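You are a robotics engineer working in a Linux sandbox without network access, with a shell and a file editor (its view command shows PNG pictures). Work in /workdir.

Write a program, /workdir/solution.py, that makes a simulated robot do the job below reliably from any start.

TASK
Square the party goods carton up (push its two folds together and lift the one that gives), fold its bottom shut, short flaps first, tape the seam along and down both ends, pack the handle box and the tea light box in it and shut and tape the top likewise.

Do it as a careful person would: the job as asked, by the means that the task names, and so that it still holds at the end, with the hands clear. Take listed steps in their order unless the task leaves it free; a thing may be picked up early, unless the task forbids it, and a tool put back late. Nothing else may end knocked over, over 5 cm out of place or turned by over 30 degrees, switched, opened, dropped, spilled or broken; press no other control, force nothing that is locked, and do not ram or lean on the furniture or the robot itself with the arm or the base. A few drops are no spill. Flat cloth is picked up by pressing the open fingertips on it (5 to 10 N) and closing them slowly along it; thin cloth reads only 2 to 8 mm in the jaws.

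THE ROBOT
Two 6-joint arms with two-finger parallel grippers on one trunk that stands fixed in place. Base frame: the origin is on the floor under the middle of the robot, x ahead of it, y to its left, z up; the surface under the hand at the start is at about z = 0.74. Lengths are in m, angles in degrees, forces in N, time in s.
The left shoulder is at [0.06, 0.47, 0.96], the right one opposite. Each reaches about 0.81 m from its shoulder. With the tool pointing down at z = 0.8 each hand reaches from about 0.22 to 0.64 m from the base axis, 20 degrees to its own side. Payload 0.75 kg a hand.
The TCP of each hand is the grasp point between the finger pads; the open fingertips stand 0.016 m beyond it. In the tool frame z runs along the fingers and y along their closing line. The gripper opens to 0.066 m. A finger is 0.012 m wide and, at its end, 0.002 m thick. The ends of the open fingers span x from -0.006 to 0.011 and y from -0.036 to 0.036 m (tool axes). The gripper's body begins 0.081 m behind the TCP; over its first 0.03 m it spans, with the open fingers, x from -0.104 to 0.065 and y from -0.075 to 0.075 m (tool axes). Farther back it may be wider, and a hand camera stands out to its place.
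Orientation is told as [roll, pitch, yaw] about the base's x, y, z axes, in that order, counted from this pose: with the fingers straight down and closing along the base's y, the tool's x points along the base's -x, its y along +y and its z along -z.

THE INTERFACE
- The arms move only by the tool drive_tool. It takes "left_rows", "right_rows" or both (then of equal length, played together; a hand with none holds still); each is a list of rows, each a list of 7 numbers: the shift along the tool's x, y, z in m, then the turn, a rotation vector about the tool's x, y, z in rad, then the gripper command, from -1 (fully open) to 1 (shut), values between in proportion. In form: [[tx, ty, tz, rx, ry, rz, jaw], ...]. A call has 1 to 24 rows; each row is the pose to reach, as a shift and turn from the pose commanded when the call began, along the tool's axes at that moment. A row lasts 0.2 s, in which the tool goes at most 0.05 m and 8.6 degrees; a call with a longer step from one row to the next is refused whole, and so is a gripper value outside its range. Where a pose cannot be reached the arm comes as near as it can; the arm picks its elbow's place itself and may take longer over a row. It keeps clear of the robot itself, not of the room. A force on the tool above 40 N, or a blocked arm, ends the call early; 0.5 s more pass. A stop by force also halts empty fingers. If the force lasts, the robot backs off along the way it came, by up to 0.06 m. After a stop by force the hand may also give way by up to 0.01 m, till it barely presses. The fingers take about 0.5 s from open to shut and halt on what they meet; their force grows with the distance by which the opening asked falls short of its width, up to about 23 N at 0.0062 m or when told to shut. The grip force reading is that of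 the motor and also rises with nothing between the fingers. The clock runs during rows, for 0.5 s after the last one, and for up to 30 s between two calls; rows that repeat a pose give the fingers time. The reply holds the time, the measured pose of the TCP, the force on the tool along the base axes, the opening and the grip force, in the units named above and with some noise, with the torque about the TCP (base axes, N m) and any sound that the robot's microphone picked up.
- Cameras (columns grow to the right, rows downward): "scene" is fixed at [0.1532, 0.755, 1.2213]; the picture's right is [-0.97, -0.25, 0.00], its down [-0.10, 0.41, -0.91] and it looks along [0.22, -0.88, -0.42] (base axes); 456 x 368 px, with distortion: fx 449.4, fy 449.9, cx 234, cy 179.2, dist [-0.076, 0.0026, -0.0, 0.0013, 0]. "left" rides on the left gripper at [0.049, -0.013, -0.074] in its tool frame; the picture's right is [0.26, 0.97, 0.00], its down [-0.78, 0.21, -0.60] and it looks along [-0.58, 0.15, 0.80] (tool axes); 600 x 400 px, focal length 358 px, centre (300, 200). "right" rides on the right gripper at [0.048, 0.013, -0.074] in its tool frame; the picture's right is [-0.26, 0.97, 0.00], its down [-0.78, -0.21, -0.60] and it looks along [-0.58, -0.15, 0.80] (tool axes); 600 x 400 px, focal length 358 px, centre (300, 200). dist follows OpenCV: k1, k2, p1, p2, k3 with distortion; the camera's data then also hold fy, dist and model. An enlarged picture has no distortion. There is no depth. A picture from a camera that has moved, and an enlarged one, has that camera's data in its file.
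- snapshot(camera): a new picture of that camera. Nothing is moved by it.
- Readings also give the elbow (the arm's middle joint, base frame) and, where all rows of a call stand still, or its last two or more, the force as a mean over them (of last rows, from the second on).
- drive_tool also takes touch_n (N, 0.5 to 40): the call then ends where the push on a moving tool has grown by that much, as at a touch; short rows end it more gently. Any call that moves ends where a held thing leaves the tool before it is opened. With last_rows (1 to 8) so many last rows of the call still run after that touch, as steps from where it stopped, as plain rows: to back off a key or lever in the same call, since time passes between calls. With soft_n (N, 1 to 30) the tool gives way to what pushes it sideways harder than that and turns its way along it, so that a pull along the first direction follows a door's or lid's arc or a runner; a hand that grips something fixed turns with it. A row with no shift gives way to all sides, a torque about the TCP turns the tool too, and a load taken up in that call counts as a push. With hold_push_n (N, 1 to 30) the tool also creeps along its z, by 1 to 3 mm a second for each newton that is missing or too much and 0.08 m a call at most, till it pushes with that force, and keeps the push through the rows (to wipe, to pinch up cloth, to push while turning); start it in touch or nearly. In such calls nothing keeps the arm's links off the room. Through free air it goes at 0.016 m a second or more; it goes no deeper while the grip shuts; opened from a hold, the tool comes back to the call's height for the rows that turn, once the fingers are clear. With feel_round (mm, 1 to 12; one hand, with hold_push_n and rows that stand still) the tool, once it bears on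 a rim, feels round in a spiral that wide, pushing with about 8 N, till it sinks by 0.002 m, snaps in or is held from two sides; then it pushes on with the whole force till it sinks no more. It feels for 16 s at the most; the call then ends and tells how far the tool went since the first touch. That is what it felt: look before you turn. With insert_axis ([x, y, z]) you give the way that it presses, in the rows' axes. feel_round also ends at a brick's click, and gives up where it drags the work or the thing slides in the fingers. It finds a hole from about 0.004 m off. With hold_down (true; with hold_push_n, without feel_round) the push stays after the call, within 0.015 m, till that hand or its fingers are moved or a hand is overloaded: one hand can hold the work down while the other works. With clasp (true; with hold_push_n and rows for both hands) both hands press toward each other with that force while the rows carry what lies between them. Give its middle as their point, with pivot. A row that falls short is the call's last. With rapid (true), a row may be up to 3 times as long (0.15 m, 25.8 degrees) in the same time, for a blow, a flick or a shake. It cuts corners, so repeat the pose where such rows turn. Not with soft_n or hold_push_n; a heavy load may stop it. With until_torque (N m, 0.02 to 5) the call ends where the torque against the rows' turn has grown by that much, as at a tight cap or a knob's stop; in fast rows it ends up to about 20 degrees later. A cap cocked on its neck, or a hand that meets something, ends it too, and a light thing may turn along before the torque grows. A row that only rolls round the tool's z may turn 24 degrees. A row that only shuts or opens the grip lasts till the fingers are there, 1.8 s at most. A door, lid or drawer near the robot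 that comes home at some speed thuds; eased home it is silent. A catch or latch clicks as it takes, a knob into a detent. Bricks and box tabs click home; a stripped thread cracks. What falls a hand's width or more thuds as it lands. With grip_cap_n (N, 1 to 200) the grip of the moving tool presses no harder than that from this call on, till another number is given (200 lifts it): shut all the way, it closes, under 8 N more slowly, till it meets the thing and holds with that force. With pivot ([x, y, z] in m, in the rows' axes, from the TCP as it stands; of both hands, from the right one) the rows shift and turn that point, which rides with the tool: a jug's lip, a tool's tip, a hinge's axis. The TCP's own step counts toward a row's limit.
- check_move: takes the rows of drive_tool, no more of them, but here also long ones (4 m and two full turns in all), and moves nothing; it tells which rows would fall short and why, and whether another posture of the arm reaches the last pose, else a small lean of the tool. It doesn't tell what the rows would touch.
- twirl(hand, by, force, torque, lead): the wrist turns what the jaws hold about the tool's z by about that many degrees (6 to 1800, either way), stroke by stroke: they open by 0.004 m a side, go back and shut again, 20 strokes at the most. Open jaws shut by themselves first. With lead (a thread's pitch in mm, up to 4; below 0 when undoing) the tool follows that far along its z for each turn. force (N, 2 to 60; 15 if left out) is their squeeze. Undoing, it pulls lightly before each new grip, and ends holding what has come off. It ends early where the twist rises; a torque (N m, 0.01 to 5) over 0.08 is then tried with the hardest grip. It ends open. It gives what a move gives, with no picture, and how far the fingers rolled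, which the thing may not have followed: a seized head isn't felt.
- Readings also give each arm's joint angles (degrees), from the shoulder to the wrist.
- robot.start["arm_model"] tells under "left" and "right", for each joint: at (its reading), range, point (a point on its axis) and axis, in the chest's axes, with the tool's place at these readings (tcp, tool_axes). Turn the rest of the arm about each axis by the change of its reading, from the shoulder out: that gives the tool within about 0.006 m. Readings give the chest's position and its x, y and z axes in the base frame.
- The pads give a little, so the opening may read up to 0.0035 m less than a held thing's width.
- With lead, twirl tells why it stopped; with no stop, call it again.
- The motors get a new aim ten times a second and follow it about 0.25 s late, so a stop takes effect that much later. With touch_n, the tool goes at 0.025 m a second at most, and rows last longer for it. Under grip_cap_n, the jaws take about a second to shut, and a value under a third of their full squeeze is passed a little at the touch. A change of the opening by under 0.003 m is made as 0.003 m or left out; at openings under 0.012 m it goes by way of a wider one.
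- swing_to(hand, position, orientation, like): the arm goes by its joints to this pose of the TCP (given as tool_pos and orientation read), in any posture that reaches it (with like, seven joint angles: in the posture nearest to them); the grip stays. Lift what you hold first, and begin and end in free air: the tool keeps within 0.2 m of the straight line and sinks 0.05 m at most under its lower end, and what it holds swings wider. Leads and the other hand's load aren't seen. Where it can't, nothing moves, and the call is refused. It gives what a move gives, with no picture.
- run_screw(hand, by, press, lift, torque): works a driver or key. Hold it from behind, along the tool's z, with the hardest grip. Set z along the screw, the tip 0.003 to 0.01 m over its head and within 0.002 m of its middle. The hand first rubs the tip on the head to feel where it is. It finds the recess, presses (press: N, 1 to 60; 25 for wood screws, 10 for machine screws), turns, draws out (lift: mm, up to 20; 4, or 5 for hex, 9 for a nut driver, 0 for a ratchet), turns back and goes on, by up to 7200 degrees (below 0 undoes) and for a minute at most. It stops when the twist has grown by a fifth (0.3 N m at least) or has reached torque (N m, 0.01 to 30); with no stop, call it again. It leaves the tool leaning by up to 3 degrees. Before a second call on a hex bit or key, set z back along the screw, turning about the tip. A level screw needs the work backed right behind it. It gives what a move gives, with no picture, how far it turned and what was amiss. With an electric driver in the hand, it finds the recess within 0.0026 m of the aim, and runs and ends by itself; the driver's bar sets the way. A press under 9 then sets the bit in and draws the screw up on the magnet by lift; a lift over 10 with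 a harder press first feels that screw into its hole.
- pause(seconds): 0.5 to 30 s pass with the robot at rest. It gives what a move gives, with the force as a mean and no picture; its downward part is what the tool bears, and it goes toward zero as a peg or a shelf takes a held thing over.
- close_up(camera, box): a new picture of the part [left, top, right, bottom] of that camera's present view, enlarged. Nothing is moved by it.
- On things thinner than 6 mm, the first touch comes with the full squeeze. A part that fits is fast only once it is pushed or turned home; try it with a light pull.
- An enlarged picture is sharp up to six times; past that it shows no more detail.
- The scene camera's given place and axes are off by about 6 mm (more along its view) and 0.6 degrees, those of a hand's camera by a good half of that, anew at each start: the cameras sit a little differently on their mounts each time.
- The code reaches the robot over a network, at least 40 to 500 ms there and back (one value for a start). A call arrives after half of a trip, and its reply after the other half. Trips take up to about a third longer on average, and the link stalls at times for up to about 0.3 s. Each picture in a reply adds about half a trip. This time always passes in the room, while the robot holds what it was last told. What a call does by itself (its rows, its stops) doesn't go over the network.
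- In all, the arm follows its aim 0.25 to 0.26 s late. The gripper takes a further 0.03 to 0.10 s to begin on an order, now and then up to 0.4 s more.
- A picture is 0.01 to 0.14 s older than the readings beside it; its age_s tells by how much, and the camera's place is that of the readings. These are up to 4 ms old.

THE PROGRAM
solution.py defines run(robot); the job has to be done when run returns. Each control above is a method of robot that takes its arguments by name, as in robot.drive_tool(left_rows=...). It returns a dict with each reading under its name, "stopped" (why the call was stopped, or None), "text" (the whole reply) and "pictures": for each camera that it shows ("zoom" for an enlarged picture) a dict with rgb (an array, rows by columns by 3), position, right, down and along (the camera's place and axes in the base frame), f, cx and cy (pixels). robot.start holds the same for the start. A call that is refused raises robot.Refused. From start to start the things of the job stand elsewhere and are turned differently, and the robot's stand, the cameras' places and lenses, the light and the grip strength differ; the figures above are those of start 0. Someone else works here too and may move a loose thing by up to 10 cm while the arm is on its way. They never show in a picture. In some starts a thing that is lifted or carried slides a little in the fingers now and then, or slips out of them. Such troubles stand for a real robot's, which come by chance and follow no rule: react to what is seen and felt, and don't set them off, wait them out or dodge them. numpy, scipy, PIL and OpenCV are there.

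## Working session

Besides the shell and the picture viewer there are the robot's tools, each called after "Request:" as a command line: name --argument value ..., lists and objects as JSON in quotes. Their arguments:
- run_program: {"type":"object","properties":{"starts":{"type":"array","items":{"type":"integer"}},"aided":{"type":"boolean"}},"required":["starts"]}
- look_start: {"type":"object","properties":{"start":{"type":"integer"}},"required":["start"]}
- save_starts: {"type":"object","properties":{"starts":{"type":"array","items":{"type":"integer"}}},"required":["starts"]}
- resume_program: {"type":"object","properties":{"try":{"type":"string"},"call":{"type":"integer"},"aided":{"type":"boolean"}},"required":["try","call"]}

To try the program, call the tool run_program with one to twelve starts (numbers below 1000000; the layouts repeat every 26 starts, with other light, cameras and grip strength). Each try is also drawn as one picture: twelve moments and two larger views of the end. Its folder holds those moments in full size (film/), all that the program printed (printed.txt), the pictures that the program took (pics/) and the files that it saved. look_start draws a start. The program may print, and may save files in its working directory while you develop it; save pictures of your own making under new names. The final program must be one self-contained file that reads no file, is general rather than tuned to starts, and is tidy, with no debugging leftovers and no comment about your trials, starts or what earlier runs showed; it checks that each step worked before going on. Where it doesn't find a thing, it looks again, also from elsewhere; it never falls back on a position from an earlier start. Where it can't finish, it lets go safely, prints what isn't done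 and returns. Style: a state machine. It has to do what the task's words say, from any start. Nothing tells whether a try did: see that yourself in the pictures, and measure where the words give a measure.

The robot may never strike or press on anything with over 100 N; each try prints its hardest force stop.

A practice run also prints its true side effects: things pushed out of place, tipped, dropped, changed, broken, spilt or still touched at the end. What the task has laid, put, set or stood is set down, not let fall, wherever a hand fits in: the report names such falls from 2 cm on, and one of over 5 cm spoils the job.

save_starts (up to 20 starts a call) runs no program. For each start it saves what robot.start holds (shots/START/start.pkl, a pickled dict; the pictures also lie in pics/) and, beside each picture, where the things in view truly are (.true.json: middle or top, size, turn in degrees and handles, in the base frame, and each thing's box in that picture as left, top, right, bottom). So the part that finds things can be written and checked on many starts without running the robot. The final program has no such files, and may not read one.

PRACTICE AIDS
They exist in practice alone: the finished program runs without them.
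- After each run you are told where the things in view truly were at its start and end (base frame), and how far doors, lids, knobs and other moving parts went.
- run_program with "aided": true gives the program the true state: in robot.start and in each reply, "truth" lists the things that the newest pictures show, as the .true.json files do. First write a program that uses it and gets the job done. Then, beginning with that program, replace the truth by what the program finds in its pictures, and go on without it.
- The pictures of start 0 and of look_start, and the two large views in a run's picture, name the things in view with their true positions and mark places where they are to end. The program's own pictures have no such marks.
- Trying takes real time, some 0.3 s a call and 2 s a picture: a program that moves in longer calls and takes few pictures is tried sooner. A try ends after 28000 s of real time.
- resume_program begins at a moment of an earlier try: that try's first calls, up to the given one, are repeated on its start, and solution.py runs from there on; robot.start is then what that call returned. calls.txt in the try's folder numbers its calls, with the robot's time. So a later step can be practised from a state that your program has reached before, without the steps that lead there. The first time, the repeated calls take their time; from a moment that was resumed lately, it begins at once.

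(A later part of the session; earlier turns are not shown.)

```bash
cd /workdir; cat src/a_base.py
```

```text
"""Erects the party goods carton, tapes its bottom, packs the two boxes and tapes its top.

The job is a state machine (see Job): each state looks, acts, checks its result and names the
next state. Lengths are in m, angles in degrees, forces in N, all in the robot's base frame.
"""
import contextlib
import copy
import itertools
import math
from collections import Counter, namedtuple

import cv2
import numpy as np
from scipy import ndimage
from scipy.spatial.transform import Rotation

TABLE = 0.74
HANDS = ("left", "right")
SIDE = {"left": 1.0, "right": -1.0}

# The carton: outer half sizes, wall height, flap length, and the flat blank about its front wall.
HALF_LENGTH, HALF_WIDTH, WALL, FLAP, BOARD = 0.1235, 0.0885, 0.121, 0.085, 0.0035
FOLDS = {"left": 0.12, "right": -0.29}
RIM_INVERTED = TABLE + FLAP + WALL
RIM_UPRIGHT = TABLE + 2 * BOARD + WALL
RIM = {"bottom": RIM_INVERTED, "top": RIM_UPRIGHT}
TOP = {end: rim + BOARD for end, rim in RIM.items()}
BOX_SIZES = {"handle box": (0.15, 0.055, 0.038), "tea light box": (0.125, 0.045, 0.036)}
BOX_COLOURS = {"handle box": "purple", "tea light box": "orange"}

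# The tape gun as it lies, from the middle of its roll and the table: where it is gripped, and its roller.
GUN_GRIP, GUN_ROLLER = np.array([-0.118, -0.0265, 0.029]), np.array([0.105, -0.06, 0.029])
ROLLER_RADIUS, ROLLER_END, TAPE_WIDTH = 0.012, 0.027, 0.048


class Trouble(Exception):
    """A step did not work out."""


class Unseen(Trouble):
    """A thing is not in the pictures where it was looked for."""


class Dropped(Trouble):
    """What the hand held has left it."""


# ---------------------------------------------------------------------------- geometry

def vec(*values):
    return np.array(values, float)


UP = vec(0, 0, 1)


def sind(angle):
    return math.sin(math.radians(angle))


def cosd(angle):
    return math.cos(math.radians(angle))


def wrap(angle, period=360):
    return (angle + period / 2) % period - period / 2


def unit(v):
    return np.asarray(v, float) / np.linalg.norm(v)


def heading(azimuth):
    return vec(cosd(azimuth), sind(azimuth), 0)


def azimuth_of(v):
    return math.degrees(math.atan2(v[1], v[0]))


def rot_x(angle):
    c, s = cosd(angle), sind(angle)
    return np.array([[1, 0, 0], [0, c, -s], [0, s, c]])


def rot_y(angle):
    c, s = cosd(angle), sind(angle)
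    return np.array([[c, 0, s], [0, 1, 0], [-s, 0, c]])


def rot_z(angle):
    c, s = cosd(angle), sind(angle)
    return np.array([[c, -s, 0], [s, c, 0], [0, 0, 1]])


def rotvec(matrix):
    return Rotation.from_matrix(matrix).as_rotvec()


def turned(vector):
    return Rotation.from_rotvec(vector).as_matrix()


class Place(namedtuple("Place", "x y yaw")):
    """Where a thing stands on the table."""

    def point(self, along=0.0, across=0.0, z=0.0):
        return vec(self.x, self.y, 0) + rot_z(self.yaw) @ vec(along, across, z)

    def local(self, point):
        return (point - self.point()) @ rot_z(self.yaw)

    def distance(self, other):
        return math.hypot(self.x - other.x, self.y - other.y)

    def toward(self, other, share):
        return Place(*(a + (b - a) * share for a, b in zip(self, other)))

    def corners(self, length, width):
        return np.array([self.point(a * length / 2, b * width / 2)
                         for a, b in ((1, 1), (-1, 1), (-1, -1), (1, -1))])


# ---------------------------------------------------------------------------- the arms

Pose = namedtuple("Pose", "p R jaw")
OPEN, SHUT = -1.0, 1.0
TIP = vec(0.003, 0, 0.016)
TOOL_DOWN = np.diag([-1.0, 1.0, -1.0])
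SHOULDER = {"left": vec(0.06, 0.47, 0.96), "right": vec(0.06, -0.47, 0.96)}
UPPER_ARM, FOREARM, HAND = math.hypot(0.3, 0.06), 0.3, 0.1997
ELBOW_OFFSET = math.degrees(math.atan2(0.06, 0.3))
WRIST_TO_TOOL = np.array([[0, 0, 1.0], [0, 1, 0], [-1, 0, 0]])
JOINT_LOW, JOINT_HIGH = vec(-175, -104, 2, -175, -105, -175), vec(175, 70, 178, 175, 126, 175)
STIFFNESS = vec(85, 240, 350, 140, 600, 20)


def jaw_for(width):
    return float(np.clip(1 - 2 * width / 0.066, OPEN, SHUT))


def leaning(azimuth, tilt, roll=0):
    """Tool axes with the wrist leaning by tilt toward azimuth and the closing line level.

    With roll 0 the hand's camera is on the lower side, with roll 180 on the upper side.
    """
    return rot_z(azimuth + 180) @ rot_y(-tilt) @ TOOL_DOWN @ rot_z(roll)


def tip_at(point, axes, jaw):
    return Pose(point - axes @ TIP, axes, jaw)


def shifted(pose, shift):
    return pose._replace(p=pose.p + shift)


RESTING = {hand: Pose(vec(0.30, 0.30 * SIDE[hand], 1.20), leaning(100 * SIDE[hand], 18), OPEN) for hand in HANDS}


def forward(hand, q):
    """The tool's place and axes at the joint angles q."""
    side = -SIDE[hand]
    base = rot_z(side * q[0])
    forearm = base @ rot_y(q[1] + q[2] - 90)
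    wrist = SHOULDER[hand] + base @ rot_y(q[1] + ELBOW_OFFSET) @ UP * UPPER_ARM + forearm[:, 0] * FOREARM
    axes = forearm @ rot_x(side * q[3]) @ rot_y(q[4]) @ rot_x(side * q[5]) @ WRIST_TO_TOOL
    return wrist + axes[:, 2] * HAND, axes


def stretch(hand, pose):
    """How far the wrist is from the shoulder."""
    return np.linalg.norm(pose.p - pose.R[:, 2] * HAND - SHOULDER[hand])


def posture(hand, pose, margin=0.0):
    """The joint angles for a pose, with the wrist bent forward, or None where it is out of reach."""
    side, reach = -SIDE[hand], stretch(hand, pose)
    if not 0.1 < reach < UPPER_ARM + FOREARM - 1e-4:
        return None
    wrist = pose.p - pose.R[:, 2] * HAND - SHOULDER[hand]
    at_shoulder = math.acos((UPPER_ARM ** 2 + reach ** 2 - FOREARM ** 2) / (2 * UPPER_ARM * reach))
    at_elbow = math.acos((UPPER_ARM ** 2 + FOREARM ** 2 - reach ** 2) / (2 * UPPER_ARM * FOREARM))
    swing = azimuth_of(wrist)
    lift = math.degrees(math.atan2(math.hypot(*wrist[:2]), wrist[2]) - at_shoulder) - ELBOW_OFFSET
    bend = 180 - math.degrees(at_elbow) + ELBOW_OFFSET
    m = (rot_z(swing) @ rot_y(lift + bend - 90)).T @ pose.R @ WRIST_TO_TOOL.T
    q = vec(side * swing, lift, bend, side * math.degrees(math.atan2(m[1, 0], -m[2, 0])),
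            math.degrees(math.acos(np.clip(m[0, 0], -1, 1))), side * math.degrees(math.atan2(m[0, 1], m[0, 2])))
    return q if min((q - JOINT_LOW).min(), (JOINT_HIGH - q).min()) >= margin else None


def within_reach(hand, *poses):
    """Whether the arm takes all these poses with something to spare."""
    postures = [posture(hand, pose, 4) for pose in poses]
    return (all(q is not None and q[4] > 12 for q in postures)
            and all(stretch(hand, pose) < 0.596 for pose in poses)
            and all(np.abs(a - b).max() < 120 for a, b in zip(postures, postures[1:])))


def drawn_in(hand, pose):
    """The pose, brought level toward the shoulder as far as is needed to reach it."""
    toward = unit((SHOULDER[hand] - pose.p) * (1, 1, 0))
    poses = [shifted(pose, distance * toward) for distance in np.arange(0, 0.15, 0.005)]
    return next((near for near in poses if stretch(hand, near) < 0.598), poses[-1])


def viewpoint(hand, target, azimuth, distance):
    """A pose from which the hand's camera sees target between the open fingers, as nearly as asked as may be."""
    sight = unit(vec(-0.47, 0.12 * SIDE[hand], 0.88))
    camera = vec(0.049, -0.013 * SIDE[hand], -0.074)
    for turn, nearer, tilt in itertools.product((0, -15, 15, -30, 30), (0, 0.05, 0.1),
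                                                (15, 20, 25, 30, 35, 40, 45, 10, 5, 0)):
        axes = leaning((azimuth + turn) * SIDE[hand], tilt)
        pose = Pose(target - axes @ ((distance - nearer) * sight + camera), axes, OPEN)
        if pose.p[0] > 0.22 and abs(pose.p[1]) < 0.6 and pose.p[2] > 1.02 and within_reach(hand, pose):
            return pose
    return RESTING[hand]


def pushing(hand, pose, force, point=TIP):
    """The command at which the soft joints keep the hand at pose while its point exerts force."""
    q = posture(hand, pose, -10)
    if q is None:
        raise Trouble(f"the {hand} hand cannot reach where it has to push")

    def place(angles):
        p, axes = forward(hand, angles)
        return p + axes @ point

    jacobian = np.array([place(q + 0.01 * e) - place(q) for e in np.eye(6)]) / math.radians(0.01)
    return Pose(*forward(hand, q + np.degrees(jacobian @ force / STIFFNESS)), pose.jaw)


class Arms:
    """Drives the hands through poses in the base frame and keeps the latest readings."""

    def __init__(self, robot):
        self.robot = robot
        self.readings = robot.start
        self.heard = ""
        self.command = {hand: self.pose(hand, OPEN) for hand in HANDS}

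    def call(self, tool, **arguments):
        try:
            reply = getattr(self.robot, tool)(**arguments)
        except self.robot.Refused as refusal:
            raise Trouble(f"the robot refused: {refusal}") from refusal
        if "left_tool_pos" in reply:
            self.readings = reply
        self.heard += " ".join(line for line in reply["text"].splitlines() if line.startswith("heard"))
        return reply

    def listen(self):
        """The sounds since the last time of asking."""
        heard, self.heard = self.heard, ""
        return heard

    def pose(self, hand, jaw=None):
        turn = Rotation.from_euler("xyz", self.readings[hand + "_orientation"], degrees=True)
        return Pose(vec(*self.readings[hand + "_tool_pos"]), turn.as_matrix() @ TOOL_DOWN, jaw)

    def tip(self, hand):
        pose = self.pose(hand)
        return pose.p + pose.R @ TIP

    def width(self, hand):
        return self.readings[hand + "_width"]

    def force(self, hand):
        return vec(*self.readings[hand + "_wrist_force"])

    def torque(self, hand):
        return vec(*self.readings[hand + "_ft_torque"])

    def move(self, left=None, right=None, step=0.035, turn=7.0, hold=1, **options):
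        """Goes in straight lines through a pose, or a list of poses, for each hand that is given."""
        paths = {hand: path if isinstance(path, list) else [path]
                 for hand, path in zip(HANDS, (left, right)) if path is not None}
        rows = {hand: [self.command[hand]] for hand in paths}
        for index in range(max(len(path) for path in paths.values())):
            legs = {}
            for hand, path in paths.items():
                start, goal = rows[hand][-1], path[min(index, len(path) - 1)]
                legs[hand] = start, goal, rotvec(start.R.T @ goal.R)
            count = max(max(np.linalg.norm(goal.p - start.p) / step, math.degrees(np.linalg.norm(arc)) / turn)
                        for start, goal, arc in legs.values())
            count = max(1, math.ceil(count - 1e-6))
            for hand, (start, goal, arc) in legs.items():
                rows[hand] += [Pose(start.p + (goal.p - start.p) * share, start.R @ turned(arc * share), goal.jaw)
                               for share in np.arange(1, count + 1) / count]
        rows = {hand: poses[1:] + poses[-1:] * hold for hand, poses in rows.items()}
        for hand, poses in rows.items():
            if posture(hand, poses[-1]) is None:
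                raise Trouble(f"the {hand} hand cannot reach {poses[-1].p.round(3)}")
        for first in range(0, len(next(iter(rows.values()))), 24):
            self.drive({hand: poses[first:first + 24] for hand, poses in rows.items()}, options)

    def drive(self, rows, options):
        arguments = dict(options)
        for hand, poses in rows.items():
            p, axes, _ = self.command[hand]
            arguments[hand + "_rows"] = [
                [float(v) for v in (*((pose.p - p) @ axes), *rotvec(axes.T @ pose.R), pose.jaw)] for pose in poses]
        loads = {hand: np.linalg.norm(self.force(hand)) for hand in HANDS if hand not in rows}
        reply = self.call("drive_tool", **arguments)
        for hand, load in loads.items():
            # The robot eases off a resting hand that is overloaded, and does not say so.
            if load > 30 and np.linalg.norm(self.force(hand)) < 6:
                self.command[hand] = self.pose(hand, self.command[hand].jaw)
        stop = reply["stopped"] or next((line for line in reply["text"].splitlines() if "out of reach" in line), None)
        for hand, poses in rows.items():
            self.command[hand] = self.pose(hand, poses[-1].jaw) if stop else poses[-1]
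        if stop:
            raise (Dropped if "left the tool" in stop else Trouble)(stop.split(";")[0])

    def both(self, path_of, **options):
        self.move(**{hand: path_of(hand) for hand in HANDS}, **options)

    def swing(self, left=None, right=None, step=0.035, turn=7.0):
        """Goes by the joints to a pose for each hand that is given."""
        goals = {hand: goal for hand, goal in zip(HANDS, (left, right)) if goal is not None}
        ends = {}
        for hand, goal in goals.items():
            start, end = posture(hand, self.command[hand], -10), posture(hand, goal)
            if start is None:
                start = np.delete(self.readings[hand + "_joint angles"], 2)
            if end is None:
                raise Trouble(f"the {hand} hand cannot reach {goal.p.round(3)}")
            ends[hand] = start, end
        for count in itertools.count(2):
            paths = {hand: [Pose(*forward(hand, start + (end - start) * share), goals[hand].jaw)
                            for share in np.linspace(0, 1, count + 1)] for hand, (start, end) in ends.items()}
            if all(np.linalg.norm(b.p - a.p) < step and math.degrees(np.linalg.norm(rotvec(a.R.T @ b.R))) < turn
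                   for path in paths.values() for a, b in zip(path, path[1:])):
                break
        self.move(**{hand: path[1:] for hand, path in paths.items()}, step=step, turn=turn)

    def settle(self, axes=(1, 1, 1), tolerance=0.0015, **goals):
        """Corrects the commands till the hands read where they should; returns the corrections."""
        for _ in range(4):
            errors = {hand: (goal.p - self.pose(hand).p) * axes for hand, goal in goals.items()}
            if all(np.abs(error).max() < tolerance for error in errors.values()):
                break
            self.move(**{hand: shifted(self.command[hand], np.clip(error, -0.012, 0.012))
                         for hand, error in errors.items()})
        return {hand: self.command[hand].p - goal.p for hand, goal in goals.items()}

    def grip(self, hand, jaw, hold=3, **options):
        self.move(**{hand: self.command[hand]._replace(jaw=jaw)}, hold=hold, **options)

    def retreat(self, hands=HANDS):
        """Lets go, draws the hands back along their fingers and lifts them clear of everything on the table."""
        for hand in hands:
            if self.width(hand) < 0.064 and self.width(hand) > 0.001:
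                self.grip(hand, OPEN, grip_cap_n=200)
        for rise in (0.0, 0.1, 0.2, 0.3):
            goals = {}
            for hand in hands:
                pose = self.pose(hand, self.command[hand].jaw)
                back = shifted(pose, min(0.1, 1.08 - pose.p[2]) * UP if rise else -0.04 * pose.R[:, 2])
                back = drawn_in(hand, back)
                if pose.p[2] < 1.05 and posture(hand, back) is not None:
                    goals[hand] = back
            if goals:
                self.move(**goals, step=0.02)
        self.swing(**{hand: RESTING[hand] for hand in hands})
        for hand in hands:
            self.name_pose(hand)

    def name_pose(self, hand):
        """Gives the robot the commanded pose outright, since a stop by force shifts the one that rows count from."""
        p, axes, _ = self.command[hand]
        orientation = Rotation.from_matrix(axes @ TOOL_DOWN).as_euler("xyz", degrees=True)
        self.call("swing_to", hand=hand, position=p.tolist(), orientation=orientation.tolist(),
                  like=list(self.readings[hand + "_joint angles"]))
```

```bash
cd /workdir; cat src/f_job.py
```

```text
# ---------------------------------------------------------------------------- the job

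WORK = {"bottom": Place(0.395, -0.045, 90), "top": Place(0.365, -0.045, 90)}
TAPING = {"bottom": Place(0.365, -0.125, 167), "top": Place(0.39, -0.11, 167)}
TURNED_OVER = Place(0.365, -0.125, 177)
MOST_PAST = vec(0.015, 0.015, 8)
GUN_AREA, BLANK_AREA, BOX_AREA = vec(0.47, -0.61, TABLE), vec(0.40, -0.22, TABLE), vec(0.45, 0.14, TABLE)
LOOKS = ((0, 0.56, vec(0, 0, 0)), (25, 0.6, vec(-0.02, 0.05, 0)), (-25, 0.52, vec(0.04, -0.05, 0)))
OPENINGS = (0.020, 0.0165, 0.0235)
STEPS = ("square the carton up", "fold the bottom shut", "tape the bottom", "pack the handle box",
         "pack the tea light box", "fold the top shut", "tape the top", "put the tape gun back")
MOST_VISITS, MOST_TROUBLES, MOST_PASSES = 14, 12, 4


class Job:
    """The state machine. Each state returns the name of the next one, or None at the end."""

    def __init__(self, robot):
        self.arms = Arms(robot)
        self.eyes = Eyes(self.arms)
        self.work = CartonWork(self.arms)
        self.box_work = BoxWork(self.arms, self.eyes)
        self.gun_work = GunWork(self.arms, self.eyes)
        self.taping = None
        self.end = "bottom"
        self.carton = self.gun = self.gun_home = self.blank_goal = None
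        self.boxes, self.parked, self.steered = {}, set(), {}
        self.done, self.visits, self.bends = set(), Counter(), Counter()
        self.rips = {end: Counter() for end in RIM}
        self.state = self.failed = "survey"

    def run(self):
        while self.state:
            self.step()
        missing = [step for step in STEPS if step not in self.done]
        print("Not done: " + "; ".join(missing) if missing else "The carton is packed, shut and taped.")

    def step(self):
        state = self.state
        self.visits[self.end, state] += 1
        if self.visited(state) > (MOST_TROUBLES if state == "recover" else MOST_VISITS):
            self.state = "give_up"
            return
        try:
            self.state = getattr(self, state)()
        except Trouble as trouble:
            print(f"{state}: {trouble}")
            self.failed = self.failed if state == "recover" else state
            self.state = None if state == "give_up" else "recover"

    def visited(self, state):
        return self.visits[self.end, state]

    def to_pack(self):
        return [name for name in BOX_SIZES if "pack the " + name not in self.done]

    # ------------------------------------------------------------------------ looking

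    def see(self, target, find, hands=HANDS, azimuth=100):
        """Turns the hands' cameras on target and calls find; where that fails, looks from elsewhere."""
        for turn, distance, shift in LOOKS:
            self.arms.swing(**{hand: viewpoint(hand, target + shift, azimuth + turn, distance) for hand in hands})
            try:
                return find()
            except Unseen as unseen:
                last = unseen
        raise last

    def see_gun(self):
        self.gun = self.see(self.gun.point(-0.03, z=TABLE) if self.gun else GUN_AREA, self.eyes.gun, ("right",), -125)
        return self.gun

    def see_box(self, name):
        self.boxes.update(self.see(self.boxes[name].point(z=TABLE),
                                   lambda: self.eyes.boxes([name], ("left", "scene")), ("left",)))
        return self.boxes[name]

    def see_lying(self):
        target = self.carton.point(-0.05, z=TABLE + 0.04) if self.carton else BLANK_AREA
        self.carton, opening = self.see(target, lambda: self.eyes.lying(flat=not self.visited("square_up")))
        return opening

    def see_standing(self, *stages, hands=HANDS):
        seen = self.see(self.carton.point(z=RIM[self.end] - 0.06),
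                        lambda: self.eyes.standing(self.carton, self.end, stages, hands + ("scene",)), hands)
        self.carton = seen.place
        return seen

    # ------------------------------------------------------------------------ making ready

    def survey(self):
        self.gun_home = self.see_gun()
        self.blank_goal = Place(0.39, max(-0.09, self.gun.y + 0.503), 90)
        return "make_room"

    def make_room(self):
        """Moves each box that lies in the way, or where it cannot be taken for packing, to the left."""
        self.boxes = self.see(BOX_AREA, lambda: self.eyes.boxes(BOX_SIZES))
        for name in sorted(self.boxes, key=lambda name: self.boxes[name].x):
            room = self.outline(name)[:, 1].min() - self.blank_goal.y
            least, doubt = (0.235, 0) if name in self.parked else (0.26, DOUBT)
            if room < least or not packing_grasp(name, self.boxes[name], doubt):
                self.park(name)
                return "make_room"
        return "place_blank"

    def outline(self, name):
        return self.boxes[name].corners(*BOX_SIZES[name][:2])

    def park(self, name):
        place, others = self.boxes[name], [self.outline(other) for other in self.to_pack() if other != name]
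        slots = [Place(x, self.blank_goal.y + y, 0) for y in (0.305, 0.345, 0.385)
                 for x in (0.365, 0.55, 0.34, 0.58, 0.61, 0.46)]
        slots = [slot._replace(yaw=turn) for slot in slots for turn in (0, 180) if packing_grasp(name, slot, DOUBT)
                 and all(gap_between(slot.corners(*BOX_SIZES[name][:2]), other) > 0.03 for other in others)]
        for grasp, doubt in PARKING_GRASPS:
            level = grasp._replace(roll=0, skew=0)
            if can_grasp(name, place, grasp, doubt):
                for slot in (slot for slot in slots if can_grasp(name, slot, level)):
                    print("park", name, place, grasp, slot)
                    self.box_work.pick(name, place, grasp)
                    self.box_work.put(slot, level)
                    self.boxes[name] = slot
                    self.parked.add(name)
                    return
        raise Trouble(f"the {name} cannot be moved out of the way")

    def place_blank(self):
        """Slides the flat carton to where both hands reach its folds."""
        goal = self.blank_goal
        if self.see_lying() > 45:
            return "stand_up"
        if self.carton.distance(goal) < 0.02 and abs(self.carton.yaw - goal.yaw) < 7:
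            return "square_up"
        if self.work.drag(self.carton, goal, {"left": 0.07, "right": -0.2}):
            self.carton = goal
            return "place_blank"
        nearer = Place(min(self.carton.x, goal.x), goal.y, self.carton.yaw)
        if self.work.drag(self.carton, nearer, {"right": BLANK_MIDDLE}):
            self.carton = nearer
            return "place_blank"
        raise Trouble("the flat carton is out of reach")

    # ------------------------------------------------------------------------ shaping the carton

    def square_up(self):
        self.work.raise_fold(self.carton, OPENINGS[(self.visited("square_up") - 1) % len(OPENINGS)])
        return "stand_up"

    def stand_up(self):
        """Rolls the opened carton off its side, so that it stands with its bottom up."""
        opening = self.see_lying()
        if opening < 45:
            return "place_blank"
        self.done.add("square the carton up")
        middle = Place(*self.carton.point(-HALF_WIDTH * cosd(opening))[:2], self.carton.yaw)
        self.work.roll(middle, WORK["bottom"], STAND_UP)
        self.carton = WORK["bottom"]
        return "check_standing"

    def check_standing(self):
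        stands = self.see(self.carton.point(z=TABLE + 0.1), lambda: self.eyes.stands(self.carton))
        return "break_short_flaps" if stands else "stand_up"

    def break_creases(self, flaps, goal):
        """Bends a pair of flaps in and notes whether they were felt to give."""
        fresh = not self.bends[self.end, flaps.wall] and self.visits[self.end, "missed"] < 2
        self.visits[self.end, "missed"] += fresh
        gave = self.work.break_creases(flaps, self.carton, goal, RIM[self.end], fresh)
        self.visits[self.end, "missed"] = 0
        self.bends[self.end, flaps.wall] += 2 if gave else 1
        self.carton = goal

    def broken(self, flaps, angle):
        """Whether flaps that are seen to lean in by angle are past their first resistance."""
        return self.bends[self.end, flaps.wall] >= (2 if angle > 10 else 4)

    def break_short_flaps(self):
        """Gets the carton square, to where both hands work on it, and its short flaps past their first resistance."""
        seen = self.see_standing(UPRIGHT, *[BROKEN] * (self.visited("break_short_flaps") > 1))
        if self.broken(SHORT_FLAPS, seen.short_flaps[1]):
            return "crease_short_flaps"
        self.break_creases(SHORT_FLAPS, WORK[self.end])
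        return "break_short_flaps"

    def crease_short_flaps(self):
        self.work.crease_short_flaps(self.carton, RIM[self.end])
        self.bends[self.end, "down"] += 1
        return "check_short_flaps"

    def check_short_flaps(self):
        """The short flaps have to be seen to stay down, or to have been felt twice against their walls."""
        self.carton, down = self.see(self.carton.point(z=RIM[self.end] - 0.06),
                                     lambda: self.eyes.short_flaps(self.carton, self.end))
        return "turn_for_taping" if self.bends[self.end, "down"] >= (1 if down else 2) else "crease_short_flaps"

    def steer_to(self, goal, seen, within):
        """Takes the carton to goal, by a long flap while these stand up; tells whether it was there already.

        The hands truly lie a little off their readings, so each further go aims past the goal by what the last missed.
        """
        aim, goes = self.steered.pop(goal, (goal, 0))
        miss, within = vec(*goal) - seen.place, within * (1 + 0.15 * goes)
        if math.hypot(*miss[:2]) < within and abs(miss[2]) < 400 * within:
            return True
        if goes:
            aim = Place(*(vec(*goal) + np.clip(vec(*aim) - goal + 0.7 * miss, -MOST_PAST, MOST_PAST)))
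        if self.bends[self.end, LONG_FLAPS.wall]:
            self.work.roll(seen.place, aim, CARRY_LEVEL[self.end])
        else:
            self.work.steer(seen.place, aim, RIM[self.end])
        self.carton, self.steered[goal] = aim, (aim, goes + 1)
        return False

    def turn_for_taping(self):
        """Turns the seam's line toward the robot and takes the long flaps past their first resistance."""
        bends = self.bends[self.end, LONG_FLAPS.wall]
        seen = self.see_standing(CREASED, *[AJAR, SPRUNG] * (bends > 0), *[CLOSED] * bool(self.rips[self.end]))
        self.bends[self.end, LONG_FLAPS.wall] = max(bends, int(max(seen.long_flaps) > 22))
        if not self.steer_to(TAPING[self.end], seen, 0.04 if self.rips[self.end] else 0.025):
            return "turn_for_taping"
        if self.broken(LONG_FLAPS, min(seen.long_flaps)):
            return "fold_long_flaps"
        self.break_creases(LONG_FLAPS, TAPING[self.end])
        return "turn_for_taping"

    def fold_long_flaps(self):
        self.work.shut_long_flaps(self.carton, RIM[self.end])
        self.see_standing(CLOSED, SPRUNG, hands=("right",))
        if not self.eyes.seam_closed(self.carton, self.end):
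            raise Trouble("a long flap has escaped the hand")
        self.done.add(f"fold the {self.end} shut")
        return "take_gun"

    # ------------------------------------------------------------------------ taping

    def take_gun(self):
        """The gun's home is where it was found, or where someone else has since moved it."""
        self.gun = self.gun_work.take(self.see_gun())
        if self.taping is None or ("put the tape gun back" in self.done and self.gun.distance(self.gun_home) > 0.05):
            self.gun_home = self.gun
        self.done.discard("put the tape gun back")
        self.taping = Taping(self.arms, self.eyes, self.carton, self.end, self.rips[self.end])
        self.gun_work.carry_out()
        return "tape_far_end"

    def tape_far_end(self):
        """Tapes up the far wall and on to the seam, till the tape holds the flaps for the left hand."""
        taping = self.taping
        taping.line_up()
        taping.wall("far", taping.up_far_wall)
        taping.over_far_edge()
        if not taping.rips["top"]:
            raise Trouble("the tape has not stuck on the seam")
        return "tape_seam"

    def tape_seam(self):
        self.work.lift_left()
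        self.work.watch_from_left(self.carton, TOP[self.end])
        self.taping.watch(self.eyes.roller_on_top)
        self.taping.roll_to(0.025, self.eyes.roller_on_top)
        self.work.steady(self.carton, TOP[self.end])
        self.taping.roll_to(0.085)
        return "tape_near_end"

    def tape_near_end(self):
        self.taping.off_near_edge()
        self.taping.wall("near", self.taping.up_near_wall)
        self.taping.cut()
        self.work.lift_left()
        return "return_gun"

    def return_gun(self):
        self.gun_work.carry_back()
        self.gun_work.put_back(self.gun_home, self.taping.roller)
        self.gun = self.gun_home
        return "check_gun_home"

    def check_gun_home(self):
        """The look from afar is rough, so a gun that seems out of its place is looked at from close by."""
        def at_home(gun):
            return gun.distance(self.gun_home) < 0.03 and abs(gun.yaw - self.gun_home.yaw) < 20

        if not at_home(self.see_gun()):
            self.gun, trim = self.gun_work.hover(self.gun)
            if not at_home(self.gun) and self.visited("check_gun_home") < MOST_PASSES + self.visited("check_tape"):
                self.gun_work.slide(self.gun, trim, self.gun_home)
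                return "check_gun_home"
            self.arms.retreat(("right",))
        if at_home(self.gun):
            self.done.add("put the tape gun back")
        return "check_tape"

    def check_tape(self):
        """The flaps have to lie flat, the seam has to look taped, and the tape must have been heard on both walls."""
        rips, flat = self.rips[self.end], min(self.see_standing(CLOSED, SPRUNG).long_flaps) > 70
        print("rips", dict(rips))
        if min(rips["far"], rips["near"]) >= 2:
            self.work.watch_from_left(self.carton, TOP[self.end])
            with contextlib.suppress(Unseen):
                if self.eyes.bare_seam(self.carton, self.end) < 0.008:
                    self.done.add(f"tape the {self.end}")
                    flat = True
        if not flat:
            self.done.discard(f"fold the {self.end} shut")
        if f"tape the {self.end}" not in self.done and self.visited("check_tape") < MOST_PASSES:
            return "turn_for_taping"
        return "turn_over" if flat and self.end == "bottom" else None

    # ------------------------------------------------------------------------ packing

    def turn_over(self):
        self.work.roll(self.see_standing(CLOSED, SPRUNG).place, TURNED_OVER, TURN_OVER)
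        self.carton, self.end = TURNED_OVER, "top"
        return "turn_back"

    def turn_back(self):
        return "pack" if self.steer_to(WORK["top"], self.see_standing(UPRIGHT), 0.015) else "turn_back"

    def pack(self):
        name = self.to_pack()[0]
        carton, place = self.see_standing(UPRIGHT).place, self.see_box(name)
        self.visits[self.end, name] += 1
        grasp = packing_grasp(name, place, DOUBT) or (self.visited(name) < 3 and packing_grasp(name, place))
        if not grasp:
            self.park(name)
            self.visits[self.end, name] = 0
            return "pack"
        self.box_work.pick(name, place, grasp)
        self.box_work.pack(carton, PACKING_LEAN if len(self.to_pack()) == 2 else -PACKING_LEAN)
        return "check_packed"

    def check_packed(self):
        name = self.to_pack()[0]
        self.box_work.look_into(self.carton)
        if self.eyes.packed(name, self.carton):
            self.done.add("pack the " + name)
        return "pack" if self.to_pack() else "break_short_flaps"

    # ------------------------------------------------------------------------ when something goes wrong

    def free_hands(self):
        """Sets down what the hands hold, but for a gun that is already over the carton, and lifts them clear."""
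        self.box_work.set_down()
        if self.failed == "take_gun":
            self.gun_work.lay_down()
        if self.failed not in GUN_STATES or not holds_gun(self.arms):
            self.arms.retreat(("right",) if self.failed == "take_gun" else HANDS)
        elif self.failed != "return_gun":
            self.taping.withdraw()
            self.arms.retreat(("left",))

    def recover(self):
        """Frees the hands and names the state that takes the failed one up again."""
        self.free_hands()
        if self.failed in GUN_STATES:
            return "return_gun" if holds_gun(self.arms) else "check_gun_home"
        return RESUMING.get(self.failed, self.failed)

    def give_up(self):
        self.free_hands()
        if self.failed in GUN_STATES and holds_gun(self.arms):
            self.return_gun()
        self.arms.retreat()
        return None


GUN_STATES = ("tape_far_end", "tape_seam", "tape_near_end", "return_gun")
RESUMING = {"square_up": "place_blank", "stand_up": "check_standing", "crease_short_flaps": "check_short_flaps",
            "fold_long_flaps": "turn_for_taping", "pack": "check_packed"}


def run(robot):
    Job(robot).run()
```

```bash
cd /workdir; grep -n "pack" runs/136_start105/log.txt | head -30; ls runs/136_start105; tail -45 runs/136_start105/trace.txt | head -30 | cut -c1-220
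```

```text
115:== [356] top pack t=652
121:pack lag -0.0002
122:pack lag 0.0051
123:pack lag 0.0019
124:pack lag -0.0028
125:pack handle box -0.005101681318937623 [-0.0102 -0.034   0.7835]
126:== [390] top check_packed t=710
128:   [393] packed True sup 
129:== [393] top pack t=718
135:pack lag -0.0034
136:pack lag 0.0066
137:pack lag 0.0006
138:pack lag -0.0007
139:pack tea light box 0.01687135164814202 [-0.0202  0.0265  0.7987]
140:   !! ("the tea light box does not come down on the carton's floor",) [('pack', 2118), ('pack', 1466)]
141:pack: the tea light box does not come down on the carton's floor
185:END top recover ['pack the tea light box', 'fold the top shut', 'tape the top']
at_000_survey.pkl
at_003_make_room.pkl
at_030_make_room.pkl
at_055_make_room.pkl
at_059_place_blank.pkl
at_076_place_blank.pkl
at_080_square_up.pkl
at_102_stand_up.pkl
at_116_check_standing.pkl
at_120_break_short_flaps.pkl
at_139_break_short_flaps.pkl
at_143_crease_short_flaps.pkl
at_153_check_short_flaps.pkl
at_157_turn_for_taping.pkl
at_171_turn_for_taping.pkl
at_190_turn_for_taping.pkl
at_194_fold_long_flaps.pkl
at_210_take_gun.pkl
at_229_tape_far_end.pkl
at_263_tape_seam.pkl
at_285_tape_near_end.pkl
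at_305_return_gun.pkl
at_313_check_gun_home.pkl
at_316_check_tape.pkl
at_324_turn_over.pkl
at_341_turn_back.pkl
at_352_turn_back.pkl
at_356_pack.pkl
at_390_check_packed.pkl
at_393_pack.pkl
at_431_recover.pkl
at_433_recover.pkl
at_435_recover.pkl
at_437_recover.pkl
at_439_recover.pkl
at_441_recover.pkl
at_443_recover.pkl
at_445_recover.pkl
at_447_recover.pkl
calls.txt
film
film.png
log.txt
look_003_gun.pkl
look_007_boxes.pkl
look_013_box_below.pkl
look_016_box_below.pkl
look_020_box_below.pkl
look_034_boxes.pkl
look_038_box_below.pkl
look_041_box_below.pkl
look_059_boxes.pkl
look_063_lying.pkl
look_080_lying.pkl
look_106_lying.pkl
look_120_stands.pkl
look_124_standing.pkl
look_143_standing.pkl
look_157_short_flaps.pkl
look_161_standing.pkl
look_175_standing.pkl
look_194_standing.pkl
look_209_standing.pkl
look_210_seam_closed.pkl
look_213_gun.pkl
look_219_gun_below.pkl
look_232_roller.pkl
look_235_roller_ahead.pkl
look_237_roller_ahead.pkl
look_239_roller_ahead.pkl
look_241_roller_ahead.pkl
look_243_roller_ahead.pkl
look_245_roller_ahead.pkl
look_247_roller_ahead.pkl
look_254_roller_ahead.pkl
look_259_roller_ahead.pkl
look_261_roller_ahead.pkl
look_263_roller_ahead.pkl
look_266_roller_on_top.pkl
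look_268_roller_on_top.pkl
look_270_roller_on_top.pkl
look_272_roller_on_top.pkl
look_274_roller_on_top.pkl
look_276_roller_on_top.pkl
look_278_roller_on_top.pkl
look_316_gun.pkl
look_321_standing.pkl
look_324_bare_seam.pkl
look_329_standing.pkl
look_345_standing.pkl
look_356_standing.pkl
look_360_standing.pkl
look_363_boxes.pkl
look_367_box_below.pkl
look_370_box_below.pkl
look_374_box_below.pkl
look_393_packed.pkl
look_398_standing.pkl
look_401_boxes.pkl
look_408_box_below.pkl
look_412_box_below.pkl
look_418_box_below.pkl
pics
printed.txt
solution.py
tape.txt
trace.txt
[395] see:1850 l (265 257 1140) d(1 0 1) F(4 -4 4) w66 r (263 -341 1140) d(-0 -2 1) F(2 -0 2) w66   
[399] see:1850 l (427 496 1066) d(-5 -1 -5) F(-6 -2 -2) w66   
[402] pick:1370 l (516 196 874) d(-2 -0 4) F(-6 4 0) w66   
[403] pick:1373 l (516 196 874) d(-2 -1 4) F(-6 4 1) w66   
[404] pick:1374 l (518 195 870) d(-2 -2 4) F(-3 1 2) w66   
[405] pick:1374 l (519 194 870) d(-1 -5 5) F(-0 -2 3) w66   
[406] pick:1374 l (517 197 866) d(-2 -4 1) F(3 -2 2) w66   
[407] pick:1374 l (517 197 867) d(-2 -3 -2) F(-4 2 -0) w66   
[409] pick:1373 l (518 210 860) d(-2 -2 -10) F(9 -6 -2) w66   
[410] pick:1374 l (518 212 866) d(-4 -2 -13) F(-0 -2 -5) w66   
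[411] pick:1374 l (519 212 870) d(-4 -2 -13) F(1 -1 -5) w66   
[413] pick:1373 l (535 210 794) d(-2 -6 4) F(-3 1 3) w66   
[414] pick:1374 l (540 215 791) d(1 -7 6) F(1 -0 3) w66   
[415] pick:1374 l (537 217 787) d(1 -5 3) F(3 -1 1) w66   
[416] pick:1374 l (537 217 787) d(1 -4 -0) F(-1 0 -0) w66   
[417] pick:1374 l (536 218 786) d(-1 -1 -4) F(0 0 -1) w66   
[419] pick:1380 l (541 215 781) d(-2 -2 1) F(-8 4 2) w66   
[420] pick:1381 l (545 212 781) d(-1 -3 3) F(-8 4 1) w66   
[421] pick:1382 l (546 212 751) d(-1 -3 2) F(-6 2 3) w66   
[422] pick:1390 l (546 212 750) d(-0 -3 2) F(-8 4 2) w44   
[423] pick:1392 l (529 219 836) d(-2 4 -13) F(4 -3 -4) w44   
[424] pack:1455 l (387 233 996) d(3 1 -2) F(6 -4 -1) w44   
[425] pack:1456 l (383 -55 1001) d(-1 3 3) F(-6 13 -5) w44   
[426] pack:1457 l (385 -58 998) d(1 2 3) F(-6 13 -5) w44   
[427] lower:1447 l (418 -58 910) d(-2 2 -1) F(-6 10 -1) w44   
[428] lower:1447 l (420 -63 877) d(-0 -3 6) F(-0 -1 3) w44   
[429] lower:1447 l (389 -61 821) d(5 -1 6) F(2 -2 2) w44   
[430] lower:1447 l (327 -62 791) d(1 -2 6) F(1 -1 2) w44   
[431] pack:1463 l (331 -69 784) d(5 -8 31) F(-7 12 23) w44   
[432] set_down:1419 l (332 -70 784) d(6 -9 31) F(-8 14 23) w44   
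```

```bash
cd /workdir; sed -n 100,139p runs/136_start105/log.txt; cat src/z_dev.py | sed -n 1,180p; ls runs/136_start105/film runs/136_start105/pics | tail -50 | tr '\n' ' '
```

```text
   [316] gun (546 -597 28.4)err(-6 5 0.4) sup 0.72
== [316] bottom check_tape t=561
   [321] standing (373 -119 165.5)err(4 5 0.5) skew -2 short [89. 84.] long [86. 88.] | bbf=90 fbf=90 lbf=91 lw=88 rbf=92 sup 0.91 0.88
rips {'far': 4, 'top': 10, 'near': 3}
      seam 3 0.0 0.29
   [324] bare_seam 0.0 sup 0.70 0.72 0.69
== [324] bottom turn_over t=579
   [329] standing (374 -120 165.4)err(4 4 0.4) skew -3 short [89. 83.] long [85. 88.] | bbf=90 fbf=90 lbf=91 lw=88 rbf=92 sup 0.91 0.86
span 0.01
span 0.0065
== [341] top turn_back t=624
   [345] standing (338 -121 178.1)err(-1 5 0.1) skew 2 short [0. 2.] long [5. 3.] |  sup 0.88
flap 0.0024
== [352] top turn_back t=648
   [356] standing (372 -41 91.8) skew 3 short [3. 3.] long [1. 3.] | lw=88 sup 0.86
== [356] top pack t=652
   [360] standing (371 -42 91.6) skew 3 short [3. 3.] long [-1.  3.] | lw=88 sup 0.86
   [363] boxes h(363 187 -1.7)err(3 -10 1.3) sup 0.72
   [367] box_below h(358 214 -0.1)err(-2 17 2.9) sup 0.96 0.95
   [370] box_below h(361 213 -0.0)err(1 16 3.0) sup 0.96 0.96
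   [374] box_below h(367 213 0.3)err(7 16 3.3) sup 0.96 0.97
pack lag -0.0002
pack lag 0.0051
pack lag 0.0019
pack lag -0.0028
pack handle box -0.005101681318937623 [-0.0102 -0.034   0.7835]
== [390] top check_packed t=710
      colour area 0.79
   [393] packed True sup 
== [393] top pack t=718
   [398] standing (363 -46 90.0) skew 3 short [3. 4.] long [-4.  3.] | lw=88 sup 0.88
   [401] boxes t(536 196 -1.8)err(-3 -5 0.2) sup 0.93
   [408] box_below t(538 212 -0.5)err(-1 11 1.5) sup 0.96 0.96
   [412] box_below t(537 216 -0.8)err(-2 15 1.2) sup 0.95 0.95
   [418] box_below t(542 213 -0.2)err(3 12 1.8) sup 0.97 0.97
pack lag -0.0034
pack lag 0.0066
pack lag 0.0006
pack lag -0.0007
pack tea light box 0.01687135164814202 [-0.0202  0.0265  0.7987]


# ---------------------------------------------------------------------------- DEV ONLY
import pickle, os, traceback
np.set_printoptions(precision=4, suppress=True, linewidth=170)
SEEN = dict(truth={}, fresh=[], pictures={}, fits=[])
mm = lambda v: "(" + " ".join("%.0f" % (x * 1e3) for x in v) + ")"
show = lambda p: "(%.0f %.0f %.1f)" % (p[0] * 1e3, p[1] * 1e3, p[2])


def off(p, t, period=360):
    return "" if t is None else "err(%.0f %.0f %.1f)" % ((p[0] - t[0]) * 1e3, (p[1] - t[1]) * 1e3, wrap(p[2] - t[2], period))


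def true_middle():
    t = SEEN["truth"]
    if "carton" not in SEEN["fresh"] or "carton back wall" not in SEEN["fresh"]:
        return Place(*t["carton inside top"]["centre"][:2], t["carton inside top"]["yaw"]) if "carton inside top" in SEEN["fresh"] else None
    c = (vec(*t["carton"]["centre"]) + vec(*t["carton back wall"]["centre"])) / 2
    return Place(c[0], c[1], t["carton"]["yaw"])


def true_roller(hand):
    g = SEEN["truth"]["blue tape gun"]
    h = vec(*g["handles"][0]); d = unit(vec(*g["centre"]) - h)
    y = -unit(hand.R[:, 1] - d * (hand.R[:, 1] @ d)); a = math.degrees(math.atan2(0.017, 0.0935))
    return h + 0.235 * (d * cosd(a) - y * sind(a)) - 0.0335 * (y * cosd(a) + d * sind(a))


def describe(kind, result, args, arms):
    t = {k: v for k, v in SEEN["truth"].items() if k in SEEN["fresh"]}
    flaps = " ".join("".join(w[0] for w in k.split()[1:]) + "=%.0f" % v["now"] for k, v in sorted(t.items()) if "now" in v and "carton" in k and abs(v["now"]) > 1.5 and ("wall" not in k or "left" in k))
    thing = lambda n, add=0: (*t[n]["centre"][:2], t[n]["yaw"] + add) if n in t else None
    if kind.startswith("gun"):
        g = t.get("blue tape gun")
        return show(result) + off(result, g and (*Place(*g["handles"][0][:2], g["yaw"]).point(0.13, 0.0265)[:2], g["yaw"]))
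    if kind == "boxes": return " ".join(n[0] + show(p) + off(p, thing(n), 180) for n, p in result.items())
    if kind == "box_below": return args[0][0] + show(result) + off(result, thing(args[0]), 180)
    if kind == "lying": return show(result[0]) + off(result[0], thing("carton", 180)) + " open %.0f " % result[1] + flaps
    if kind == "standing": return show(result.place) + off(result.place, true_middle(), 180) + " skew %.0f short %s long %s | " % (result.skew, result.short_flaps.round(), result.long_flaps.round()) + flaps
    if kind == "short_flaps": return show(result[0]) + off(result[0], true_middle(), 180) + " %s | " % result[1] + flaps
    if kind == "roller":
        c, r = args[0], result; tc = true_middle(); hand = arms.pose("right")
        text = show(c) + off(c, tc, 180) + " at " + mm(c.local(r)) + " hand " + mm((r - hand.p) @ hand.R)
        if tc and "blue tape gun" in t: text += " err " + mm(c.local(r) - tc._replace(yaw=c.yaw + wrap(tc.yaw - c.yaw, 180)).local(true_roller(hand)))
        return text
    if kind in ("roller_on_top", "roller_ahead"):
        tc = true_middle()
        return mm(result) + (" true " + mm(tc._replace(yaw=args[0].yaw + wrap(tc.yaw - args[0].yaw, 180)).local(true_roller(arms.pose("right")))[:2]) if tc and "blue tape gun" in t else "")
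    return str(result)


def logged(kind):
    plain_method = getattr(Eyes, kind)
    def method(self, *args, **options):
        SEEN.update(fresh=[], pictures={}, fits=[]); mounts = copy.deepcopy(self.mounts); text = "UNSEEN"
        try:
            result = plain_method(self, *args, **options)
            try: text = describe(kind, result, args, self.arms)
            except Exception as e: text = repr(e)
            return result
        finally:
            print("   [%d] %s %s sup %s" % (self.arms.count, kind, text, " ".join(SEEN["fits"])))
            pickle.dump(dict(kind=kind, call=self.arms.count, pictures=SEEN["pictures"], truth=SEEN["truth"], fresh=SEEN["fresh"], mounts=mounts, astride=self.astride,
                             hands={h: tuple(self.arms.pose(h, self.arms.width(h))) for h in HANDS}, args=[plain(a) for a in args], options=options),
                        open("look_%03d_%s.pkl" % (self.arms.count, kind), "wb"))
    setattr(Eyes, kind, method)
for kind in [k for k in vars(Eyes) if not k.startswith("_") and k not in ("look", "hand_view", "locate", "shut", "fit_lying", "fit_standing")]: logged(kind)
_fit = fit
def fit(model, views, start, slack, **options):
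    found = _fit(model, views, start, slack, **options)
    if slack[0] > 1e-5: SEEN["fits"].append("%.2f" % found.support)
    return found


_call = Arms.call
Arms.count = 0
def _counted(self, tool, **arguments):
    self.count += 1
    reply = _call(self, tool, **arguments)
    if tool == "snapshot":
        SEEN["pictures"][arguments["camera"]] = reply["pictures"][arguments["camera"]]
        for thing in reply.get("truth") or []:
            name = thing["name"].replace("party goods ", "")
            SEEN["truth"][name] = thing; SEEN["fresh"].append(name)
    return reply
Arms.call = _counted
def spy(arms, camera=None):
    if not (camera or DEV.get("spy")): return ""
    t = {x["name"].replace("party goods ", ""): x for x in arms.call("snapshot", camera=camera or DEV["spy"]).get("truth") or []}
    if "carton" not in t or "carton back wall" not in t: return str([(k, v["now"]) for k, v in t.items() if "wall" in k])
    c = (vec(*t["carton"]["centre"]) + vec(*t["carton back wall"]["centre"])) / 2
    return "C %s %s %s lw %s" % (np.round(c * 1e3).astype(int), t["carton"]["yaw"], t["carton"].get("tilt"), [t.get("carton " + k, {}).get("now") for k in ("left wall", "left bottom flap", "right bottom flap", "left top flap")])
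_drive = Arms.drive
def _traced(self, rows, options):
    try:
        _drive(self, rows, options)
    finally:
        where = [f for f in traceback.extract_stack() if f.filename.endswith("solution.py") and f.name not in ("run", "drive", "move", "_traced", "both", "swing", "settle", "grip", "go", "_go", "press")][-1]
        f = lambda v, k=1: "(" + " ".join("%.0f" % (x * k) for x in v) + ")"
        heard = " ".join(line[6:] for line in self.readings["text"].splitlines() if line.startswith("heard"))
        with open("trace.txt", "a") as out:
            print("[%d] %s:%d" % (self.count, where.name, where.lineno), *["%s %s d%s F%s w%.0f" % (h[0], f(self.tip(h), 1e3), f(self.tip(h) - rows[h][-1].p - rows[h][-1].R @ TIP, 1e3), f(self.readings[h + "_wrist_force"]), self.width(h) * 1e3) for h in rows], self.readings["stopped"] or "", heard, spy(self), file=out)
Arms.drive = _traced
_plain_go = Taping.go
def _go(self, along, z, lean):
    torque = _plain_go(self, along, z, lean); arms = self.arms; hand = arms.pose("right"); carton = self.carton
    heard = " ".join(line[6:] for line in arms.readings["text"].splitlines() if line.startswith("heard")); true = ""
    if DEV.get("roller"):
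        SEEN["fresh"] = []; arms.call("snapshot", camera="right"); arms.call("snapshot", camera=DEV["roller"])
        if true_middle(): SEEN["middle"] = true_middle()._replace(yaw=carton.yaw + wrap(true_middle().yaw - carton.yaw, 180))
        carton = SEEN.get("middle", carton)
        g = SEEN["truth"]["blue tape gun"]; d = carton.local(vec(*g["handles"][0])) - carton.local(true_roller(hand))
        true = "true" + "*" * ("middle" in SEEN) + mm(carton.local(true_roller(hand) - TOP[self.end] * UP)) + " lean %.0f" % math.degrees(math.atan2(d[0], d[2])) + " C" + show(carton) + " F" + mm(arms.force("right") @ rot_z(carton.yaw) / 1e3)
    print("[%d]" % arms.count, mm((along, z, lean / 1e3)), "side %.0f" % (self.trim[1] * 1e3), "read", mm(self.read()), "est", mm(self.where()), true, "T%.2f" % torque, "w%.1f" % (arms.width("right") * 1e3), heard, file=open("tape.txt", "a"))
    return torque
Taping.go = _go


def plain(v):
    if isinstance(v, (Place, Pose, Grasp)): return ("@", type(v).__name__, tuple(v))
    if isinstance(v, Taping): return ("#", data(v))
    if type(v) is dict: return {plain(k): plain(x) for k, x in v.items()}
    if type(v) is tuple: return tuple(plain(x) for x in v)
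    return v


def unplain(v, job=None):
    if isinstance(v, tuple) and v and isinstance(v[0], str) and v[0] == "@": return globals()[v[1]](*v[2])
    if isinstance(v, tuple) and v and isinstance(v[0], str) and v[0] == "#":
        t = Taping(job.arms, job.eyes, None, None, None); vars(t).update(unplain(v[1])); return t
    if type(v) is dict: return {unplain(k): unplain(x, job) for k, x in v.items()}
    if type(v) is tuple: return tuple(unplain(x, job) for x in v)
    return v


def data(o):
    return {k: plain(v) for k, v in vars(o).items() if k not in ("robot", "readings", "arms", "eyes", "work", "box_work", "gun_work")}


_init = Trouble.__init__
def _where(self, *args):
    _init(self, *args)
    if not isinstance(self, Unseen): print("   !!", args, [(f.name, f.lineno) for f in traceback.extract_stack() if f.filename.endswith("solution.py") and not f.name.startswith("_") and f.name not in ("run", "step", "move", "both")])
Trouble.__init__ = _where
_print = print
def print(*args, **options):
    """Everything goes to log.txt; the reply gets only states and troubles."""
    if "file" in options: return _print(*args, **options)
    with open("log.txt", "a") as out: _print(*args, file=out)
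    if DEV.get("loud") or not str(args[0]).startswith((" ", "==", "span", "flap", "gave", "park", "pack lag")): _print(*args)


def run(robot):
    job = Job(robot)
    parts = dict(job=job, arms=job.arms, eyes=job.eyes, gun=job.gun_work, box=job.box_work)
    if DEV.get("resume"):
        import glob
        saved = pickle.load(open(glob.glob("/workdir/runs/%s*/at_%03d_*.pkl" % DEV["resume"])[0], "rb"))
        for k, o in parts.items(): vars(o).update(unplain(saved.get(k, {}), job))
        vars(job).pop("creasings", None); job.state = DEV.get("state", saved["state"]); vars(job).pop("to_pack", None); job.done |= set(DEV.get("done", ()))
        if job.taping: job.rips[job.taping.end] = job.taping.rips
        for k in ("short", "long"):
            for e in RIM:
                if job.bends[e, k]: job.bends[e, dict(short=SHORT_FLAPS, long=LONG_FLAPS)[k].wall] = 4
        job.arms.call("pause", seconds=0.5)
    if DEV.get("exp"):
        return experiment(job)
    count = troubles = 0
    while job.state and count < DEV.get("states", 150):
        count += 1
        print("== [%d] %s %s t=%.0f" % (job.arms.count, job.end, job.state, job.arms.readings["time_s"]))
        pickle.dump(dict(state=job.state, **{k: data(o) for k, o in parts.items()}), open("at_%03d_%s.pkl" % (job.arms.count, job.state), "wb"))
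        if job.state == DEV.get("until") and count > 1: break
        if job.state == "recover":
            for h in HANDS: print("  ", h, job.arms.pose(h).p, job.arms.readings[h + "_joint angles"], job.arms.readings[h + "_wrist_force"], job.arms.width(h))
            troubles += 1
            if troubles > DEV.get("troubles", 2): break
        job.step()
    print("END", job.end, job.state, [step for step in STEPS if step not in job.done])
368_right.json 368_right.png 369_scene.json 369_scene.png 384_left.json 384_left.png 385_right.json 385_right.png 386_scene.json 386_scene.png 395_left.json 395_left.png 396_right.json 396_right.png 397_scene.json 397_scene.png 399_left.json 399_left.png 400_right.json 400_right.png 401_scene.json 401_scene.png 403_left.json 403_left.png 404_scene.json 404_scene.png 408_left.json 408_left.png 411_left.json 411_left.png 415_left.json 415_left.png 435_left.json 435_left.png 438_left.json 438_left.png 439_right.json 439_right.png 440_scene.json 440_scene.png 442_left.json 442_left.png 443_scene.json 443_scene.png 450_left.json 450_left.png 454_left.json 454_left.png 460_left.json 460_left.png 
```

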